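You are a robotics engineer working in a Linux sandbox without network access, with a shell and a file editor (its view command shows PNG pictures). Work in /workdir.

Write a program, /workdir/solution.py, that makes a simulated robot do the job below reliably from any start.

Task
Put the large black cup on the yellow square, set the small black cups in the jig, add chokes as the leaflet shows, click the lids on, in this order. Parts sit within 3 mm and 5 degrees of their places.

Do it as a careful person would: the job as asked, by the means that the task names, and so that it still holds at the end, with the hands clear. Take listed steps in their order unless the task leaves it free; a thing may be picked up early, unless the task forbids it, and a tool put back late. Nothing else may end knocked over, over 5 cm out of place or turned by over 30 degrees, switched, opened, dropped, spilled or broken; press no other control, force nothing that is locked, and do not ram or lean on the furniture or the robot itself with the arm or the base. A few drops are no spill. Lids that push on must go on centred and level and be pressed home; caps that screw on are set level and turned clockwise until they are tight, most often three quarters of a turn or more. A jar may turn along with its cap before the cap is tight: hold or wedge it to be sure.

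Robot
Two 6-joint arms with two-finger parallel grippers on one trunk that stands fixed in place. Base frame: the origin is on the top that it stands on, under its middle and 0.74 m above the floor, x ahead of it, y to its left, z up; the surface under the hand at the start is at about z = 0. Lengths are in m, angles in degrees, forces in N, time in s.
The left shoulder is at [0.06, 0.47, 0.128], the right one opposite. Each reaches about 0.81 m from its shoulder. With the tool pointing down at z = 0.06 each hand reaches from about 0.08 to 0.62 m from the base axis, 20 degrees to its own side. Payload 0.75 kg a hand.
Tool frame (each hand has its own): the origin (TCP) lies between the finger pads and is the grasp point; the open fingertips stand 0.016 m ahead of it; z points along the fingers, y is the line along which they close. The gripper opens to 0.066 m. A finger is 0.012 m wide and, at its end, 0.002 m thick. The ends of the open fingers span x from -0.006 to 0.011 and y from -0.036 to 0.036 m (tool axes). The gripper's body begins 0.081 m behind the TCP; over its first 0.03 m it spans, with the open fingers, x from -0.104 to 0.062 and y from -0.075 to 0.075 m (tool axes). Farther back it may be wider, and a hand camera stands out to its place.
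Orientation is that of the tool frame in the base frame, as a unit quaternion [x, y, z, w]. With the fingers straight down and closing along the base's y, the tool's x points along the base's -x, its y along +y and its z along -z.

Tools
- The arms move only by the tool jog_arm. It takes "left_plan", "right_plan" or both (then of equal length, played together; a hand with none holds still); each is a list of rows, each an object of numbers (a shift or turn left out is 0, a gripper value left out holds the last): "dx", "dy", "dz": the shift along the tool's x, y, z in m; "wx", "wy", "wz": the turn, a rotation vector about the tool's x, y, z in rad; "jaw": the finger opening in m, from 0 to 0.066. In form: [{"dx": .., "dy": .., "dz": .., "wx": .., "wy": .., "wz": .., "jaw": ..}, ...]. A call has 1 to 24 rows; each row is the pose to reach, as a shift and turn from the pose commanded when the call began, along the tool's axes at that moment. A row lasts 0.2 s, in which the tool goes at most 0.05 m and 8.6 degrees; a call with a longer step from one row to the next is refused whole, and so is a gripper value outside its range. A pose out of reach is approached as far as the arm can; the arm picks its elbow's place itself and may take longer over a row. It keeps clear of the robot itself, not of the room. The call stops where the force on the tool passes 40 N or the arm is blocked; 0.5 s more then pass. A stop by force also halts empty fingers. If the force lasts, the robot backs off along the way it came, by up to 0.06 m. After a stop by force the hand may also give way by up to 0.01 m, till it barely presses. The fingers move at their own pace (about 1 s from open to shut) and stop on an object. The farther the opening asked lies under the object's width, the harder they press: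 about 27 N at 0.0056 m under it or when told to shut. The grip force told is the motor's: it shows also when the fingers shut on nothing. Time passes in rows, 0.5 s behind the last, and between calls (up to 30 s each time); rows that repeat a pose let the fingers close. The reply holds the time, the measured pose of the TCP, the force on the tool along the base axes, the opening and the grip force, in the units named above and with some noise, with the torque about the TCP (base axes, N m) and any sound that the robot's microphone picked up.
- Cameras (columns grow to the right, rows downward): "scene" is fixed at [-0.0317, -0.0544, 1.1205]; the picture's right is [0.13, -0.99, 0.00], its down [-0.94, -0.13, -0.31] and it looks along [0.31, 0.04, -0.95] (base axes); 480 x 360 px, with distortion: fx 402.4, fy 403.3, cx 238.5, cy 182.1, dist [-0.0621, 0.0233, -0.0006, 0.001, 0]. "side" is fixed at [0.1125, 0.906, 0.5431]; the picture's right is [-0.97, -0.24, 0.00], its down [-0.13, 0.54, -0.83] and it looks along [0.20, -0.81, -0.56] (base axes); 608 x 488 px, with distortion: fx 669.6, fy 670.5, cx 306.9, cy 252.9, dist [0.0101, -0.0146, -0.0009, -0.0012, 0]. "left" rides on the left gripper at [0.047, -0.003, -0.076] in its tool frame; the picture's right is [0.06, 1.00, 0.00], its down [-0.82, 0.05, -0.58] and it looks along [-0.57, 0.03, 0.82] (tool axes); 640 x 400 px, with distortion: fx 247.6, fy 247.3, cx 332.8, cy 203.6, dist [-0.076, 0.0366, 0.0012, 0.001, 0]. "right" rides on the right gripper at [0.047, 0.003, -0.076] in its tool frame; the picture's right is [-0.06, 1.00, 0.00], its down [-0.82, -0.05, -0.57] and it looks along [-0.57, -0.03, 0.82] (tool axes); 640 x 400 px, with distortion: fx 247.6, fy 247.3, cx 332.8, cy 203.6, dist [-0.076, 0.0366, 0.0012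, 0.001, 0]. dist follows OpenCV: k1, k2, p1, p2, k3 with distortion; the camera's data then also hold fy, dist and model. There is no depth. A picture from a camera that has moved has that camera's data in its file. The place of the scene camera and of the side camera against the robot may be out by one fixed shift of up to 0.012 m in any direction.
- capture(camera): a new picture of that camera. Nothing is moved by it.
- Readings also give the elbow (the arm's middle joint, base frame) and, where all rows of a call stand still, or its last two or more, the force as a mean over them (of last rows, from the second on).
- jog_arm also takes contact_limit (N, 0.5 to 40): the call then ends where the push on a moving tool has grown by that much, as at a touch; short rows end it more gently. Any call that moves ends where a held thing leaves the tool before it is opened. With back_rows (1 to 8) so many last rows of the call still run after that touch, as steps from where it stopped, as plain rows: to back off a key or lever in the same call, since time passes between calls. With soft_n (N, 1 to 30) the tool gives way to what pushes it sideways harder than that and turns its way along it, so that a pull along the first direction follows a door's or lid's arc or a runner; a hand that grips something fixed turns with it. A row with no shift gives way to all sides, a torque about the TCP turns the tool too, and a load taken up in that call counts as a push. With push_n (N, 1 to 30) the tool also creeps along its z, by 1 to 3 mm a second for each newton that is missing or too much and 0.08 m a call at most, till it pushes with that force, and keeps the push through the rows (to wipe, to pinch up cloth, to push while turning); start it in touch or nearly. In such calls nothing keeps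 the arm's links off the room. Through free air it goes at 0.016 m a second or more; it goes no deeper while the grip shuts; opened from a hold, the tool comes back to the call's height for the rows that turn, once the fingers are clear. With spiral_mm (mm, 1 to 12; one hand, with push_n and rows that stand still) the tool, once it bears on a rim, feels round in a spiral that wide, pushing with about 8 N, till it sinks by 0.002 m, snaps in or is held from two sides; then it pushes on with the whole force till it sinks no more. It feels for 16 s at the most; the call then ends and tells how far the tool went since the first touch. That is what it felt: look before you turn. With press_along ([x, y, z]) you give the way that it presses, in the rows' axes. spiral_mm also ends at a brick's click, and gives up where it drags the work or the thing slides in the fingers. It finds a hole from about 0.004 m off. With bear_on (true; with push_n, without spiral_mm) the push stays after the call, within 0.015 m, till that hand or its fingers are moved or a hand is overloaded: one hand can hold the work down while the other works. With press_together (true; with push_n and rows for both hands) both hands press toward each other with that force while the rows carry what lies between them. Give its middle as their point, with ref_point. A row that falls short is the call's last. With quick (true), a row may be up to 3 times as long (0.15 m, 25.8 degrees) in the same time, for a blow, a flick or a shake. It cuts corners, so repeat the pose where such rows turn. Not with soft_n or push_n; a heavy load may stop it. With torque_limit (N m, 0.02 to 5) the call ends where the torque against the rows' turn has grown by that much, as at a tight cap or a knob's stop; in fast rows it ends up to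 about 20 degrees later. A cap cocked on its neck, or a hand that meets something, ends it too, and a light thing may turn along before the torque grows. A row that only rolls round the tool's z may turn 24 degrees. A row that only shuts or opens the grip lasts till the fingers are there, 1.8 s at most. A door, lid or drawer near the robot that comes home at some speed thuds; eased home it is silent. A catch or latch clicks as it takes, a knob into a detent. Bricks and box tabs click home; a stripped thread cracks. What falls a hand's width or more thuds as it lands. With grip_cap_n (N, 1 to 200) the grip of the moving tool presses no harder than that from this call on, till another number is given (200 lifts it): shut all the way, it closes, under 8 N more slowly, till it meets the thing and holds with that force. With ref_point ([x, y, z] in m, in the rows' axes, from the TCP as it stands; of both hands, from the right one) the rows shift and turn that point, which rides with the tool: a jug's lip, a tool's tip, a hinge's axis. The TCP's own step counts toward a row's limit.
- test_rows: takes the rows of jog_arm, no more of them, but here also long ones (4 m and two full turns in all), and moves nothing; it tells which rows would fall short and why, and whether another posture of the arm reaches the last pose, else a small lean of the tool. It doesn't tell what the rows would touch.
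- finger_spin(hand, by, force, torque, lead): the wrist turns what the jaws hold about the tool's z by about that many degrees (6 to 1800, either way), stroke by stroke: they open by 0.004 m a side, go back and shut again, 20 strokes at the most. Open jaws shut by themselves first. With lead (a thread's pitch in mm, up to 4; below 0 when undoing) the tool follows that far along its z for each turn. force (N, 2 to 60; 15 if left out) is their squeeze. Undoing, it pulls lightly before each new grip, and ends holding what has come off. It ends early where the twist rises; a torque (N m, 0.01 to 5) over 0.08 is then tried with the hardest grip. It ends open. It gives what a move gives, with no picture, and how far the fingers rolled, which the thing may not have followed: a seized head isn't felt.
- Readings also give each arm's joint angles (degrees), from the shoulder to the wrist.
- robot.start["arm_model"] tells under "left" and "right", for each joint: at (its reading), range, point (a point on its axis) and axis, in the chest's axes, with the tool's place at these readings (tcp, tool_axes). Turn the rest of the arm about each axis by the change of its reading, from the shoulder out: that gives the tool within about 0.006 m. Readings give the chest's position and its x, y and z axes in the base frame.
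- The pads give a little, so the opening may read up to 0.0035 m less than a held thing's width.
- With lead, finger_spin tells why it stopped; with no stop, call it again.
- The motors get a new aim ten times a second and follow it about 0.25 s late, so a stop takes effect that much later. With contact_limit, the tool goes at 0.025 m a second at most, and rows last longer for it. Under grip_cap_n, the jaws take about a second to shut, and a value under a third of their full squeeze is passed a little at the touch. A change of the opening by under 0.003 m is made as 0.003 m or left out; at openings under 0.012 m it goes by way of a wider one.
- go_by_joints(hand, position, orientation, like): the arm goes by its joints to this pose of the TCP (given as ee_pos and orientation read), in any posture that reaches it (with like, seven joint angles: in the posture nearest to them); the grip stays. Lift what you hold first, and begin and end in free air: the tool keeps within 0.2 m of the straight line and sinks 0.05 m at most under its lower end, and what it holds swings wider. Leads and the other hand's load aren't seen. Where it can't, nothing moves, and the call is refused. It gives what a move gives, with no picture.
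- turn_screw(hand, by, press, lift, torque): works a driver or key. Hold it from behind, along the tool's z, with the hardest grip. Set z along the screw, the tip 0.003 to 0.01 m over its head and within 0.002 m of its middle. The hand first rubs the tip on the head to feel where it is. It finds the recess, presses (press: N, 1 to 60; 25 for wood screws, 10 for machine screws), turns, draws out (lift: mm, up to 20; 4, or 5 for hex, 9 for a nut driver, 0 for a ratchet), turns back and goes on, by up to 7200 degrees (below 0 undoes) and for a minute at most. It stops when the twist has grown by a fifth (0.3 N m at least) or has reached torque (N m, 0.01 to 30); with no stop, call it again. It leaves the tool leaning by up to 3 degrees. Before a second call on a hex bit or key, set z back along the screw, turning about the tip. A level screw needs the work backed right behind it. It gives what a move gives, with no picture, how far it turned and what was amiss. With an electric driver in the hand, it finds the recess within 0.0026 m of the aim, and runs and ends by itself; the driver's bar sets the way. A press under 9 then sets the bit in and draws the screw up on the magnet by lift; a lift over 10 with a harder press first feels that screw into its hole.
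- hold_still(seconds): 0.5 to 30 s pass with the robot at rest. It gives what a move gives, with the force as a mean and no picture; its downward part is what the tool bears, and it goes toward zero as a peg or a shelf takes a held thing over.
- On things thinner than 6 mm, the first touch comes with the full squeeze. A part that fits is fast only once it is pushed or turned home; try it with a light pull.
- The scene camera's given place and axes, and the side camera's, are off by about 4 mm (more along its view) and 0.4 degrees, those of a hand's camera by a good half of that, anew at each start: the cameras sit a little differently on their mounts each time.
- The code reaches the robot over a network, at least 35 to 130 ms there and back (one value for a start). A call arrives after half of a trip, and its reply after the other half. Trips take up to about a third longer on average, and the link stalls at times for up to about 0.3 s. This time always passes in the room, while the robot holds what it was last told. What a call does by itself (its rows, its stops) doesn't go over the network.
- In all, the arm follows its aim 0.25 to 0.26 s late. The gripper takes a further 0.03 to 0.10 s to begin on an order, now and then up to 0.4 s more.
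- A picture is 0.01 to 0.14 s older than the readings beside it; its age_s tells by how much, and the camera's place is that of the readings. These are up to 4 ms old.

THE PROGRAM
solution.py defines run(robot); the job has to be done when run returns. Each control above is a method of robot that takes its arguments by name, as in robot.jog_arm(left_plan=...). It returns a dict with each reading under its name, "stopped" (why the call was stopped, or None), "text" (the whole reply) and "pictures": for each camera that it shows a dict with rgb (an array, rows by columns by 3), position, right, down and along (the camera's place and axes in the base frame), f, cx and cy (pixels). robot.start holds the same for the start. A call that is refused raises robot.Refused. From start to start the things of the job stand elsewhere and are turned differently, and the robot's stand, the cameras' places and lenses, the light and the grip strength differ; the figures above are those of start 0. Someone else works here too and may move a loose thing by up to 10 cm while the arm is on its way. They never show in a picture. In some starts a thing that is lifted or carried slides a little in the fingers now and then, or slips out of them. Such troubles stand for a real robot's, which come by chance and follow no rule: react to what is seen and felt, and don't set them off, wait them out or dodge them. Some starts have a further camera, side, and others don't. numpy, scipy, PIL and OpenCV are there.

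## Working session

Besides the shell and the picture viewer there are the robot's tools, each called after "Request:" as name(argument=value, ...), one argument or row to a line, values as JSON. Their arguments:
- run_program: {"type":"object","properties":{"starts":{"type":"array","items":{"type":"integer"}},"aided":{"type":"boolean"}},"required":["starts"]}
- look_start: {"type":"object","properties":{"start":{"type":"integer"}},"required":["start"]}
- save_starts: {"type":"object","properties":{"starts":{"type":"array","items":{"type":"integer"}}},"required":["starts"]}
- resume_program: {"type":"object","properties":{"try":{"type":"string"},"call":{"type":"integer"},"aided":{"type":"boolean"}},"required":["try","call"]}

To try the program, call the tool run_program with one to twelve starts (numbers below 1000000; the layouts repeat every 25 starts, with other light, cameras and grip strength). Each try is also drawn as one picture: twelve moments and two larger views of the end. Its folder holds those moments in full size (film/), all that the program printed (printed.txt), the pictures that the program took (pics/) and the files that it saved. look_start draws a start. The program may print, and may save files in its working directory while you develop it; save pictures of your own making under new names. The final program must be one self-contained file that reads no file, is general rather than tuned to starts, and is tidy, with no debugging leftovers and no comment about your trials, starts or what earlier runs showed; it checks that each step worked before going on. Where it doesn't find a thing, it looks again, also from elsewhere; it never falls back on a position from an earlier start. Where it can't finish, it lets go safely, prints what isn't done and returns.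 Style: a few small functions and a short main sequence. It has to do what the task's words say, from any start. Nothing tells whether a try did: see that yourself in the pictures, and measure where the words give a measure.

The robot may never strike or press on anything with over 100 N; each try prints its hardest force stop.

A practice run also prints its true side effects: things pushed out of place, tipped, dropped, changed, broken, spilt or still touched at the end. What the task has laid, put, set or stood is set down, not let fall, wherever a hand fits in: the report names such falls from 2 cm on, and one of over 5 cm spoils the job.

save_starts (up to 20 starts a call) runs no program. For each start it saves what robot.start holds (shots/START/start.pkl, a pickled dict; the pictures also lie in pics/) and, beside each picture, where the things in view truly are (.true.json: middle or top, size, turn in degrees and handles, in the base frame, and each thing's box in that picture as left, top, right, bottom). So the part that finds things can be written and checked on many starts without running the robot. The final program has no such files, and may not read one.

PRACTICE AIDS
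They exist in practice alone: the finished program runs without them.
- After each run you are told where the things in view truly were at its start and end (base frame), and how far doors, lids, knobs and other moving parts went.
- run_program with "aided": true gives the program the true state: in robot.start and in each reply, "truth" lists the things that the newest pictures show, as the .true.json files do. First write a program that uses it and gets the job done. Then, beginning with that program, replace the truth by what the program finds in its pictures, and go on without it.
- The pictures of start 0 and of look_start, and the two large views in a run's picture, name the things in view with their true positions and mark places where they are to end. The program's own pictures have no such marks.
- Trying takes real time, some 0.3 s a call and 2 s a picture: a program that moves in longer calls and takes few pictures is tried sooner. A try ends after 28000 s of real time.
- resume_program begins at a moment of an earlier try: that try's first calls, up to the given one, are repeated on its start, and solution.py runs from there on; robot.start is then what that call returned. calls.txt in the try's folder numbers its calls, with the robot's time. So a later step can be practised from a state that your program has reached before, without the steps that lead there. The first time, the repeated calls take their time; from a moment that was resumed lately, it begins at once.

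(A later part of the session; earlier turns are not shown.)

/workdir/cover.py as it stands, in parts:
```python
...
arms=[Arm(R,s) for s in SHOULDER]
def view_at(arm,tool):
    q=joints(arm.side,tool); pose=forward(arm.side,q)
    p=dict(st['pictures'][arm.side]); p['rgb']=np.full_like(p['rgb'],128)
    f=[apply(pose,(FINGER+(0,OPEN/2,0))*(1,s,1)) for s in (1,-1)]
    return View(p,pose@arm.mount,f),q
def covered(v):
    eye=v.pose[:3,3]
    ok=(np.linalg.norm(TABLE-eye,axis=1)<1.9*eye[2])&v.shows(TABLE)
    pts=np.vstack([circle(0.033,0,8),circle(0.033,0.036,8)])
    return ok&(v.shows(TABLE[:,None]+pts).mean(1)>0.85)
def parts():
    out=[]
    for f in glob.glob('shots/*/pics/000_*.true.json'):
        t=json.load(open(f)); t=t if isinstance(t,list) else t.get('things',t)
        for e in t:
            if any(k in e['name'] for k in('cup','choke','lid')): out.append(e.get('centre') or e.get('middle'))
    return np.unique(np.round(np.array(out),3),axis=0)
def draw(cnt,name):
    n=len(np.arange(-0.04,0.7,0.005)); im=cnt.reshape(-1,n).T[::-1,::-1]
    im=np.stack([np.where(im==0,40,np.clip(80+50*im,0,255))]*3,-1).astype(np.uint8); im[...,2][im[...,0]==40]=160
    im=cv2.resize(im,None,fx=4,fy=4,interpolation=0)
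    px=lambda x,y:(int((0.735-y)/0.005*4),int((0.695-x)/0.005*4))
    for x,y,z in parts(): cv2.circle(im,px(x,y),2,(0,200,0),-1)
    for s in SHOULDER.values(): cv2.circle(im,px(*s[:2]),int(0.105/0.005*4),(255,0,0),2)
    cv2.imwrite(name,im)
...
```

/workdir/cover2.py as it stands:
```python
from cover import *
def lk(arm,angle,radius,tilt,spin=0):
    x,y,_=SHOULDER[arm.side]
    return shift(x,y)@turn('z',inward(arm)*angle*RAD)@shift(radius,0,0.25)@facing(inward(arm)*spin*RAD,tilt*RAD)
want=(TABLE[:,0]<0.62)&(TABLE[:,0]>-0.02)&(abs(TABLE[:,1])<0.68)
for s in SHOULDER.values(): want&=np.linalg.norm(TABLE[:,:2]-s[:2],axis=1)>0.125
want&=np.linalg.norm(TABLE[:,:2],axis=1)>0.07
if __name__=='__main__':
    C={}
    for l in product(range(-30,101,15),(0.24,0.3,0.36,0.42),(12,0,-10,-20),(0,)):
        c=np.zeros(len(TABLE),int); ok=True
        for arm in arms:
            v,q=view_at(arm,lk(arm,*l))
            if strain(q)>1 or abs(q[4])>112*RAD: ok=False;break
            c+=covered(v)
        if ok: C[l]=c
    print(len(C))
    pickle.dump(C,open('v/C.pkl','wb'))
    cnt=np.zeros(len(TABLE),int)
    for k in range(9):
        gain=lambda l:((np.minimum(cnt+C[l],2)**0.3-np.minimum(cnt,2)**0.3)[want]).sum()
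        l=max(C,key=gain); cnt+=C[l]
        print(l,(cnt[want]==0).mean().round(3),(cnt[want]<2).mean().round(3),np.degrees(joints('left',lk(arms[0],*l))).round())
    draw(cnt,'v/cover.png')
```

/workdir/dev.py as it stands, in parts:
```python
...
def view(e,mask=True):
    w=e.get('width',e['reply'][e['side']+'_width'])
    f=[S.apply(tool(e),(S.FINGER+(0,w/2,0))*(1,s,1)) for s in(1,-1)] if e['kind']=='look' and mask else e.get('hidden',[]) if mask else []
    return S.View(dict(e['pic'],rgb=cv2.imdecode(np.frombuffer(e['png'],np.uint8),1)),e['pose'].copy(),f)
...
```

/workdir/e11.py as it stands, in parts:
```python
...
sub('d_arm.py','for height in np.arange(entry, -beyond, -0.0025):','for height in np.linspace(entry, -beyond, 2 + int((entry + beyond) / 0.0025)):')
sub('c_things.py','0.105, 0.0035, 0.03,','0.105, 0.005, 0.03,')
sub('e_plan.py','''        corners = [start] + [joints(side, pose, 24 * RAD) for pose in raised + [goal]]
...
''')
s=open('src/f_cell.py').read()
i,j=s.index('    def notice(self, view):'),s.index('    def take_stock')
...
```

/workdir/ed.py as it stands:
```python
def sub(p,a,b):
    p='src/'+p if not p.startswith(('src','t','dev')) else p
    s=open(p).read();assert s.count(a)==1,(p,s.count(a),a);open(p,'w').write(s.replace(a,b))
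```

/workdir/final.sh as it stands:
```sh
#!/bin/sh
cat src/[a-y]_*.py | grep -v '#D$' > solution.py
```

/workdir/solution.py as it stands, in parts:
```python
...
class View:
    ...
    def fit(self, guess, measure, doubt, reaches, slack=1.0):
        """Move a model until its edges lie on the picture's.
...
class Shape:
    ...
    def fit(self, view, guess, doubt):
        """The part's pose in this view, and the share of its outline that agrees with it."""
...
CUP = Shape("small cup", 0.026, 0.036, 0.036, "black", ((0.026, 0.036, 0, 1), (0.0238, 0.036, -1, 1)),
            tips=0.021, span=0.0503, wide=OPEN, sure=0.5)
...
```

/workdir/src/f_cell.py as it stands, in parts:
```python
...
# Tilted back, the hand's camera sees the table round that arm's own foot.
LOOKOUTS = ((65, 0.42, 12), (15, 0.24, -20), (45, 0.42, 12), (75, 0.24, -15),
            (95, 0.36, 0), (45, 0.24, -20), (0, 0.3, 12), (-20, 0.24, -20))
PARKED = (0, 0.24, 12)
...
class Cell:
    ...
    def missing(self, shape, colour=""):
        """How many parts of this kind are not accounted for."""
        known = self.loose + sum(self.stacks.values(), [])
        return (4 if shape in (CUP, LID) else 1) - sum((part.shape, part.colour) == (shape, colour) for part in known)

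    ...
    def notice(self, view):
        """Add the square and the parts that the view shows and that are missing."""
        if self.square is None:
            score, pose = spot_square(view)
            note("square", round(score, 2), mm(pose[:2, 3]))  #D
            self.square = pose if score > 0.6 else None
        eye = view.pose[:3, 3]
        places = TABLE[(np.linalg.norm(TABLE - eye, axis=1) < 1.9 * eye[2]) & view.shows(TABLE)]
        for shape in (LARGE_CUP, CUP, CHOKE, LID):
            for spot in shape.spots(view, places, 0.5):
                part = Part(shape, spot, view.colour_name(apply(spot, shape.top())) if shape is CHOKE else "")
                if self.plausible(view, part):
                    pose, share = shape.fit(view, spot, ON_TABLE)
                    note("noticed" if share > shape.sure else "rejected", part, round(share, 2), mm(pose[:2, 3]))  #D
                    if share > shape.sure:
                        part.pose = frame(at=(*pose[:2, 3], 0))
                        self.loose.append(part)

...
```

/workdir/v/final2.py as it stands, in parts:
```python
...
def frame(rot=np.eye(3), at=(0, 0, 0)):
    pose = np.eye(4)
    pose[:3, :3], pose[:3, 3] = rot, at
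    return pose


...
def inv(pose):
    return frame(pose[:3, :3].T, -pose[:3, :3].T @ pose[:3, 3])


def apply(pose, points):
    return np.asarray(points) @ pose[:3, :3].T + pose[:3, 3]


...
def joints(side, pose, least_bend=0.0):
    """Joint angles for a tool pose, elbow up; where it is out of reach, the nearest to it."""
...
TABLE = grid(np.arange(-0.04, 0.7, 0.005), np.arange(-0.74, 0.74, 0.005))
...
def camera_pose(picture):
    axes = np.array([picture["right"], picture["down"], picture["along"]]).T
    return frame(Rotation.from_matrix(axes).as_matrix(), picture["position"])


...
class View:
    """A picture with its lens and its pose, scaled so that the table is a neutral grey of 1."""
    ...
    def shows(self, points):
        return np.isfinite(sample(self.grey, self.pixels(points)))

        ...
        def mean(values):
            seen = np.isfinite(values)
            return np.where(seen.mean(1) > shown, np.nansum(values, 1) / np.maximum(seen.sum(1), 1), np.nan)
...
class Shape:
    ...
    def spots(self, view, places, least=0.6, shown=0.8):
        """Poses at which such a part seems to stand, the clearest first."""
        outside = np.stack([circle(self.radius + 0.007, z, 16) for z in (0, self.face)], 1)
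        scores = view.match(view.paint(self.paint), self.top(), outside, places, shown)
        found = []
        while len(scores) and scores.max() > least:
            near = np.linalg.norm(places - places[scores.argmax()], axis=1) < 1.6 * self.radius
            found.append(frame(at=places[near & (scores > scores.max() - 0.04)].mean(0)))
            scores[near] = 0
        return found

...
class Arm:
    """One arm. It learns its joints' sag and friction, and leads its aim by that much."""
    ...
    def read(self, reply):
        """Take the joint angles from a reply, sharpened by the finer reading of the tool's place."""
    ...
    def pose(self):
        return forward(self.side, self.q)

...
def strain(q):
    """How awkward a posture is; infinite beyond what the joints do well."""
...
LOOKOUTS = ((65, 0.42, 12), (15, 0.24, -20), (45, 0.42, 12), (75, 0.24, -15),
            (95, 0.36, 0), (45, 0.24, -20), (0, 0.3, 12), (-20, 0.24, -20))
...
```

```bash
cd /workdir && python - <<'E'
from ed import sub
sub('c_things.py','''            near = np.linalg.norm(places - places[scores.argmax()], axis=1) < 1.6 * self.radius
            found.append(frame(at=places[near & (scores > scores.max() - 0.04)].mean(0)))
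            scores[near] = 0
''','''            best = places[scores.argmax()]
            near = np.linalg.norm(places - best, axis=1) < 1.6 * self.radius
            found.append(frame(at=places[near & (scores > scores.max() - 0.04)].mean(0)))
            twin = best + (eye - best) * (1, 1, 0) * self.face / eye[2]     # its foot looks like a face here
            scores[near | (np.linalg.norm(places - twin, axis=1) < self.radius)] = 0
''')
sub('c_things.py','''        found = []
        while len(scores)''','''        eye, found = view.pose[:3, 3], []
        while len(scores)''')
E
./final.sh; cp v/final2.py old2.py; cat > chktwin.py <<'E'
import json,glob,sys,numpy as np,cv2
import solution as N, old2 as O
def load(f):
    p=json.load(open(f[:-4]+'.json')); p['rgb']=cv2.imread(f)[...,::-1].copy(); return p
tot={}
for d in sorted(glob.glob('runs/031_*')):
    fs=sorted(f for f in glob.glob(d+'/pics/*.png') if 'scene' not in f and 'side' not in f)[-16:]
    for f in fs:
        p=load(f); side='left' if 'left' in f else 'right'; res=[]
        for S in (O,N):
            cam=S.camera_pose(p)
            import pickle
            st=pickle.load(open('shots/0/start.pkl','rb'))
            class R: start=st
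            tool=cam@S.inv(S.Arm(R,side).mount)
            fing=[S.apply(tool,(S.FINGER+(0,S.OPEN/2,0))*(1,s,1)) for s in (1,-1)]
            v=S.View(p,cam,fing); eye=cam[:3,3]
            places=S.TABLE[(np.linalg.norm(S.TABLE-eye,axis=1)<1.9*eye[2])&v.shows(S.TABLE)]
            r=set()
            for sh in (S.LARGE_CUP,S.CUP,S.CHOKE,S.LID):
                for sp in sh.spots(v,places,0.5): r.add((sh.name,*sp[:2,3].round(3).tolist()))
            res.append(r)
        if res[0]!=res[1]: print(f[5:],'gone',sorted(res[0]-res[1]),'new',sorted(res[1]-res[0]))
E
time python chktwin.py
```

```text
031_start1000/pics/052_left.png gone [('large cup', 0.348, -0.167)] new [('large cup', 0.372, -0.173)]
031_start1000/pics/074_left.png gone [('small cup', 0.105, -0.1)] new []
031_start1000/pics/078_right.png gone [('small cup', 0.265, 0.13)] new []
031_start1101/pics/069_left.png gone [('large cup', 0.52, 0.025)] new []
031_start1101/pics/077_left.png gone [('choke', 0.307, -0.135)] new []
031_start1505/pics/069_left.png gone [('large cup', 0.508, -0.008)] new [('large cup', 0.545, -0.015)]
031_start2818/pics/053_right.png gone [('small cup', 0.327, 0.193)] new []
031_start2818/pics/062_left.png gone [('large cup', 0.505, 0.075)] new []
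031_start2818/pics/086_right.png gone [('small cup', 0.152, 0.303)] new [('small cup', 0.13, 0.31)]
031_start2818/pics/094_right.png gone [('small cup', 0.505, -0.139)] new [('small cup', 0.511, -0.142)]
real	0m18.706s
user	0m17.722s
sys	0m0.818s
```

```bash
cd /workdir && cat > chktwin2.py <<'E'
import json,glob,sys,numpy as np,cv2,pickle
import solution as N, old2 as O
def load(f):
    p=json.load(open(f[:-4]+'.json')); p['rgb']=cv2.imread(f)[...,::-1].copy(); return p
st=pickle.load(open('shots/0/start.pkl','rb'))
class R: start=st
tiles=[]
for d in sorted(glob.glob('runs/031_*')):
    fs=sorted(f for f in glob.glob(d+'/pics/*.png') if 'scene' not in f and 'side' not in f)[-16:]
    F=json.load(open(d+'/found.json'))
    for i in (1,7,9):
        f=fs[i]; p=load(f); side='right'; S=N
        cam=S.camera_pose(p); tool=cam@S.inv(S.Arm(R,side).mount)
        fing=[S.apply(tool,(S.FINGER+(0,S.OPEN/2,0))*(1,s,1)) for s in (1,-1)]
        v=S.View(p,cam,fing); eye=cam[:3,3]
        places=S.TABLE[(np.linalg.norm(S.TABLE-eye,axis=1)<2.2*eye[2])&v.shows(S.TABLE)]
        print(f[5:],F[i][1],eye.round(2),[x[1:] for x in F[i][2] if x[0]=='small cup'])
        for S in (O,N):
            print('    ',[(*sp[:2,3].round(3).tolist(),round(S.CUP.fit(v,sp,S.ON_TABLE)[1],2),round(np.linalg.norm(sp[:3,3]-eye)/eye[2],2)) for sp in S.CUP.spots(v,places,0.5)])
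E
python chktwin2.py | sed 's/np.float64//g'
```

```text
031_start1000/pics/057_right.png [65, 0.42, 12] [ 0.21 -0.15  0.31] [[0.3033, 0.1691], [0.3378, 0.3483], [0.3234, 0.293]]
     [(0.29, 0.173, 0.59, (1.45)), (0.32, 0.36, 0.51, (1.93)), (0.31, 0.305, 0.67, (1.78))]
     [(0.29, 0.173, 0.59, (1.45)), (0.32, 0.36, 0.51, (1.93))]
031_start1000/pics/078_right.png [75, 0.24, -15] [ 0.12 -0.26  0.33] [[0.3054, 0.1659], [0.1302, 0.2072], [0.2861, 0.123]]
     [(0.28, 0.173, 0.65, (1.71)), (0.112, -0.12, 0.49, (1.09)), (0.107, 0.225, 0.67, (1.77)), (0.265, 0.13, 0.61, (1.61))]
     [(0.28, 0.173, 0.65, (1.71)), (0.112, -0.12, 0.49, (1.09)), (0.107, 0.225, 0.67, (1.77))]
031_start1000/pics/090_right.png [95, 0.36, 0] [ 0.03 -0.16  0.32] [[0.121, 0.2135]]
     [(0.108, 0.247, 0.47, (1.62)), (0.045, 0.335, 0.42, (1.82)), (0.112, -0.125, 0.38, (1.03)), (-0.005, 0.34, 0.4, (1.84)), (-0.04, 0.383, 0.21, (1.96)), (0.082, 0.348, 0.25, (1.86))]
     [(0.108, 0.247, 0.47, (1.62)), (0.045, 0.335, 0.42, (1.82)), (0.112, -0.125, 0.38, (1.03)), (-0.005, 0.34, 0.4, (1.84)), (-0.04, 0.383, 0.21, (1.96)), (0.082, 0.348, 0.25, (1.86))]
031_start1101/pics/060_right.png [65, 0.42, 12] [ 0.21 -0.14  0.31] [[0.3904, 0.3185]]
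     [(0.412, 0.343, 0.51, (1.96)), (0.395, 0.3, 0.57, (1.83))]
     [(0.412, 0.343, 0.51, (1.96))]
031_start1101/pics/081_right.png [75, 0.24, -15] [ 0.11 -0.26  0.33] [[0.1018, 0.2434]]
     [(0.17, 0.143, 0.46, (1.57)), (0.115, 0.225, 0.57, (1.76))]
     [(0.17, 0.143, 0.46, (1.57)), (0.115, 0.225, 0.57, (1.76))]
031_start1101/pics/093_right.png [95, 0.36, 0] [ 0.03 -0.16  0.32] [[0.1569, 0.1617], [0.0915, 0.2549]]
     [(-0.03, 0.363, 0.33, (1.91)), (0.155, 0.138, 0.57, (1.41)), (0.052, 0.315, 0.41, (1.78)), (0.103, 0.26, 0.38, (1.65)), (0.007, 0.357, 0.26, (1.88)), (0.105, 0.28, 0.48, (1.7))]
     [(-0.03, 0.363, 0.33, (1.91)), (0.155, 0.138, 0.57, (1.41)), (0.052, 0.315, 0.41, (1.78)), (0.103, 0.26, 0.38, (1.65)), (0.007, 0.357, 0.26, (1.88)), (0.105, 0.28, 0.48, (1.7))]
031_start1505/pics/060_right.png [65, 0.42, 12] [ 0.21 -0.15  0.31] [[0.4292, 0.1786], [0.311, 0.2], [0.4042, 0.1437]]
     [(0.403, 0.172, 0.5, (1.55)), (0.288, 0.187, 0.53, (1.48)), (0.142, -0.018, 0.24, (1.11)), (0.522, -0.108, 0.26, (1.41))]
     [(0.403, 0.172, 0.5, (1.55)), (0.288, 0.187, 0.53, (1.48)), (0.142, -0.018, 0.24, (1.11)), (0.522, -0.108, 0.26, (1.41))]
031_start1505/pics/081_right.png [75, 0.24, -15] [ 0.12 -0.26  0.34] [[0.3971, 0.1343], [0.03, 0.1989], [0.0169, 0.2499], [0.2894, 0.1494]]
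     [(0.125, -0.01, 0.38, (1.25)), (0.26, 0.17, 0.29, (1.69)), (0.362, 0.14, 0.55, (1.73)), (0.01, 0.193, 0.75, (1.72))]
     [(0.125, -0.01, 0.38, (1.25)), (0.26, 0.17, 0.29, (1.69)), (0.362, 0.14, 0.55, (1.73)), (0.01, 0.193, 0.75, (1.72))]
031_start1505/pics/093_right.png [95, 0.36, 0] [ 0.03 -0.16  0.33] [[0.0218, 0.2523], [0.0229, 0.2078]]
     [(-0.005, 0.23, 0.51, (1.56)), (0.04, 0.32, 0.4, (1.78)), (-0.005, 0.32, 0.41, (1.78)), (-0.038, 0.352, 0.24, (1.87))]
     [(-0.005, 0.23, 0.51, (1.56)), (0.04, 0.32, 0.4, (1.78)), (-0.005, 0.32, 0.41, (1.78)), (-0.038, 0.352, 0.24, (1.87))]
031_start2818/pics/053_right.png [65, 0.42, 12] [ 0.21 -0.15  0.31] [[0.2804, -0.0571], [0.3663, 0.2884], [0.3498, 0.243]]
     [(0.285, -0.077, 0.68, (1.05)), (0.337, 0.233, 0.37, (1.63)), (0.03, 0.07, 0.16, (1.35)), (0.327, 0.193, 0.55, (1.52)), (0.572, -0.12, 0.16, (1.53))]
     [(0.285, -0.077, 0.68, (1.05)), (0.337, 0.233, 0.37, (1.63)), (0.03, 0.07, 0.16, (1.35)), (0.572, -0.12, 0.16, (1.53))]
031_start2818/pics/074_right.png [75, 0.24, -15] [ 0.11 -0.27  0.34] [[0.2804, -0.0526]]
     [(0.275, -0.067, 0.52, (1.26))]
     [(0.275, -0.067, 0.52, (1.26))]
031_start2818/pics/086_right.png [95, 0.36, 0] [ 0.03 -0.16  0.33] [[0.2827, -0.0523], [0.1692, 0.3331], [0.0218, 0.1505]]
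     [(0.302, -0.05, 0.63, (1.35)), (0.165, 0.35, 0.44, (1.91)), (-0.035, 0.32, 0.41, (1.8)), (0.025, 0.118, 0.54, (1.32)), (0.152, 0.305, 0.61, (1.79)), (0.062, 0.295, 0.27, (1.73)), (0.018, 0.296, 0.4, (1.73)), (0.11, 0.303, 0.24, (1.76))]
     [(0.302, -0.05, 0.63, (1.35)), (0.165, 0.35, 0.44, (1.91)), (-0.035, 0.32, 0.41, (1.8)), (0.025, 0.118, 0.54, (1.32)), (0.062, 0.295, 0.27, (1.73)), (0.127, 0.31, 0.29, (1.79)), (0.018, 0.296, 0.4, (1.73))]
```

```bash
cd /workdir && sed -i 's/<1.9\*eye/<RATIO[0]*eye/; s/^def view_at/RATIO=[1.9]\ndef view_at/' cover.py && cat > cover3.py <<'E'
from cover2 import *
import cover
P=parts()
idx=[np.argmin(np.linalg.norm(TABLE[:,:2]-p[:2],axis=1)) for p in P]
def total(L,draw_to=None):
    cnt=np.zeros(len(TABLE),int)
    for l in L:
        for arm in arms:
            v,q=view_at(arm,lk(arm,*l)); cnt+=covered(v)
    print(cover.RATIO,(cnt[want]==0).mean().round(3),(cnt[want]<2).mean().round(3),(cnt[idx]==0).sum(),(cnt[idx]<2).sum())
    if draw_to: draw(cnt,draw_to)
for r in (1.9,1.7,1.6,1.5):
    cover.RATIO[0]=r; total(LOOKOUTS)
w=[]
for k in range(40):
    e=np.array(pickle.load(open(f'shots/{k}/start.pkl','rb'))['pictures']['scene']['position'])
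    w.append((round(e[2],2),round((np.linalg.norm(P-e,axis=1)/e[2]).max(),2)))
print(sorted(w,key=lambda t:-t[1])[:8])
E
python cover3.py | sed 's/np.float64//g'
```

```text
[1.9] 0.026 0.171 0 8
[1.7] 0.033 0.187 2 16
[1.6] 0.037 0.206 2 24
[1.5] 0.052 0.255 5 40
[((1.1), (1.36)), ((1.11), (1.3)), ((1.06), (1.29)), ((1.45), (1.29)), ((1.09), (1.28)), ((1.07), (1.28)), ((1.1), (1.25)), ((1.08), (1.25))]
```

```bash
cd /workdir && cat > cover4.py <<'E'
from cover2 import *
import cover
cover.RATIO[0]=1.6
P=parts()
idx=[np.argmin(np.linalg.norm(TABLE[:,:2]-p[:2],axis=1)) for p in P]
def cov(l): return sum(covered(view_at(a,lk(a,*l))[0]).astype(int) for a in arms)
base=sum(cov(l) for l in LOOKOUTS)
print(P[base[idx]==0])
res=[]
for l in product(range(15,80,10),(0.3,0.36,0.42,0.48),(12,0,-10)):
    if strain(joints('left',lk(arms[0],*l)))<0.5:
        c=base+cov(l); res.append(((c[want]==0).mean().round(3),(c[idx]==0).sum(),(c[idx]<2).sum(),l))
for r in sorted(res)[:8]: print(r)
draw(base,'v/cover.png')
E
python cover4.py | sed 's/np.float64//g;s/np.int64//g'
```

```text
[[ 0.214 -0.211  0.012]
 [ 0.606 -0.11   0.063]]
((0.031), (0), (7), (25, 0.3, -10))
((0.031), (0), (7), (45, 0.36, -10))
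((0.031), (0), (10), (35, 0.36, -10))
((0.031), (0), (11), (35, 0.3, -10))
((0.031), (0), (14), (45, 0.3, -10))
((0.031), (1), (14), (25, 0.36, -10))
((0.031), (1), (16), (25, 0.36, 0))
((0.031), (1), (16), (35, 0.42, -10))
```

View /workdir/v/cover.png

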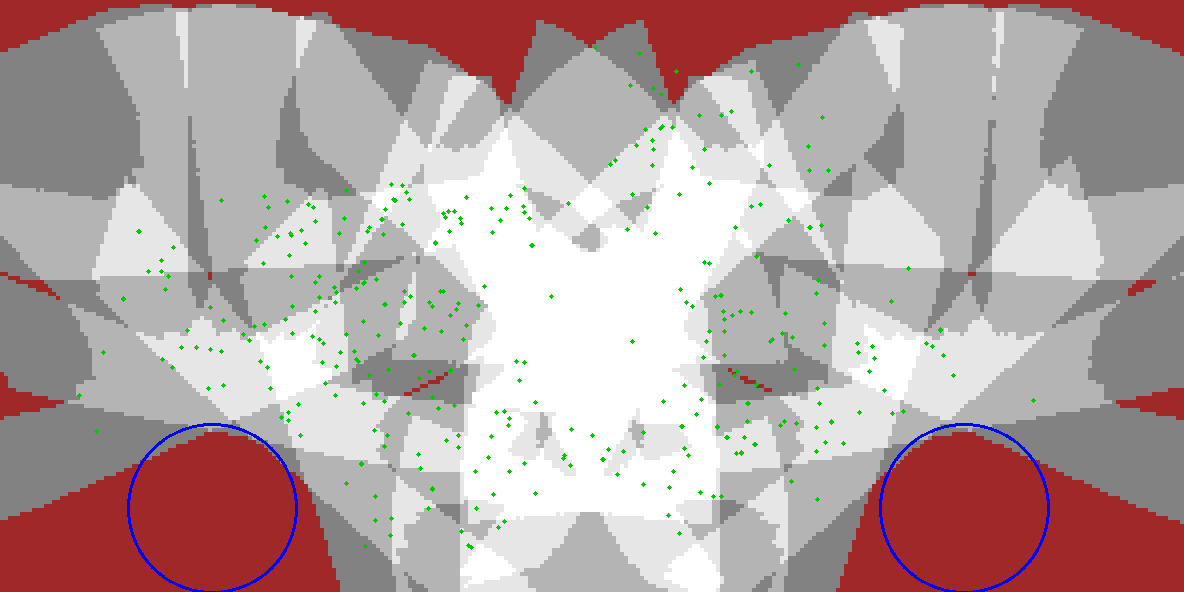

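```bash
cd /workdir && python - <<'E'
from ed import sub
sub('f_cell.py','''LOOKOUTS = ((65, 0.42, 12), (15, 0.24, -20), (45, 0.42, 12), (75, 0.24, -15),
            (95, 0.36, 0), (45, 0.24, -20), (0, 0.3, 12), (-20, 0.24, -20))''','''LOOKOUTS = ((65, 0.42, 12), (15, 0.24, -20), (45, 0.42, 12), (75, 0.24, -15), (95, 0.36, 0),
            (45, 0.24, -20), (25, 0.3, -10), (0, 0.3, 12), (-20, 0.24, -20))''')
sub('f_cell.py','< 1.9 * eye[2])','< 1.6 * eye[2])')
sub('f_cell.py','"""Add the square and the parts that the view shows and that are missing."""','"""Add the square and the missing parts, where the view shows them steeply enough."""')
E
grep -n -B3 -A6 "view = View(" src/d_arm.py src/f_cell.py
```

```text
src/d_arm.py-196-        reply = self.robot.capture(camera=self.side)
src/d_arm.py-197-        picture = reply["pictures"][self.side]
src/d_arm.py-198-        fingers = [apply(self.pose, (FINGER + (0, self.width / 2, 0)) * (1, sign, 1)) for sign in (1, -1)]
src/d_arm.py:199:        view = View(picture, self.pose @ self.mount, fingers)
src/d_arm.py-200-        record("look", self, view, truth=reply.get("truth"))  #D
src/d_arm.py-201-        return view
src/d_arm.py-202-
src/d_arm.py-203-
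src/d_arm.py-204-def calibrate(arms, jig, sightings):
src/d_arm.py-205-    """Fit joint offsets, camera mounts and the jig's pose to the band edges in the hands' pictures."""
--
src/f_cell.py-86-
src/f_cell.py-87-    def scene(self):
src/f_cell.py-88-        reply = self.robot.capture(camera="scene")
src/f_cell.py:89:        view = View(reply["pictures"]["scene"], self.scene_pose, [box for arm in self.arms for box in arm.outlines()])
src/f_cell.py-90-        record("scene", self.arms[0], view, hidden=[box for arm in self.arms for box in arm.outlines()], truth=reply.get("truth"))  #D
src/f_cell.py-91-        return view
src/f_cell.py-92-
src/f_cell.py-93-    def sweep(self):
src/f_cell.py-94-        """Ever more views of the table: from the scene camera, then from place to place with each hand."""
src/f_cell.py-95-        yield self.scene()
```

```bash
cd /workdir && cat > final.sh <<'E'
#!/bin/sh
cat src/[a-y]_*.py | grep -v '#D$' | python -c "
import re,sys
sys.stdout.write(re.sub(r'( +)view = (View\(.*)\n +return view\n', r'\1return \2\n', sys.stdin.read()))" > solution.py
E
./final.sh && diff v/final2.py solution.py; python -m pyflakes solution.py 2>&1 | head; python -c "import solution"; awk 'length>120' solution.py; cp solution.py v/final3.py; rm -rf src6; cp -r src src6; md5sum solution.py
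```

```text
299c299
<         found = []
---
>         eye, found = view.pose[:3, 3], []
301c301,302
<             near = np.linalg.norm(places - places[scores.argmax()], axis=1) < 1.6 * self.radius
---
>             best = places[scores.argmax()]
>             near = np.linalg.norm(places - best, axis=1) < 1.6 * self.radius
303c304,305
<             scores[near] = 0
---
>             twin = best + (eye - best) * (1, 1, 0) * self.face / eye[2]     # its foot looks like a face here
>             scores[near | (np.linalg.norm(places - twin, axis=1) < self.radius)] = 0
650,651c652
<         view = View(picture, self.pose @ self.mount, fingers)
<         return view
---
>         return View(picture, self.pose @ self.mount, fingers)
783,784c784,785
< LOOKOUTS = ((65, 0.42, 12), (15, 0.24, -20), (45, 0.42, 12), (75, 0.24, -15),
<             (95, 0.36, 0), (45, 0.24, -20), (0, 0.3, 12), (-20, 0.24, -20))
---
> LOOKOUTS = ((65, 0.42, 12), (15, 0.24, -20), (45, 0.42, 12), (75, 0.24, -15), (95, 0.36, 0),
>             (45, 0.24, -20), (25, 0.3, -10), (0, 0.3, 12), (-20, 0.24, -20))
862,863c863
<         view = View(reply["pictures"]["scene"], self.scene_pose, [box for arm in self.arms for box in arm.outlines()])
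<         return view
---
>         return View(reply["pictures"]["scene"], self.scene_pose, [box for arm in self.arms for box in arm.outlines()])
932c932
<         """Add the square and the parts that the view shows and that are missing."""
---
>         """Add the square and the missing parts, where the view shows them steeply enough."""
937c937
<         places = TABLE[(np.linalg.norm(TABLE - eye, axis=1) < 1.9 * eye[2]) & view.shows(TABLE)]
---
>         places = TABLE[(np.linalg.norm(TABLE - eye, axis=1) < 1.6 * eye[2]) & view.shows(TABLE)]
python3.13: No module named pyflakes
d7883bf0f16047c92f530f751846e5e9  solution.py
```

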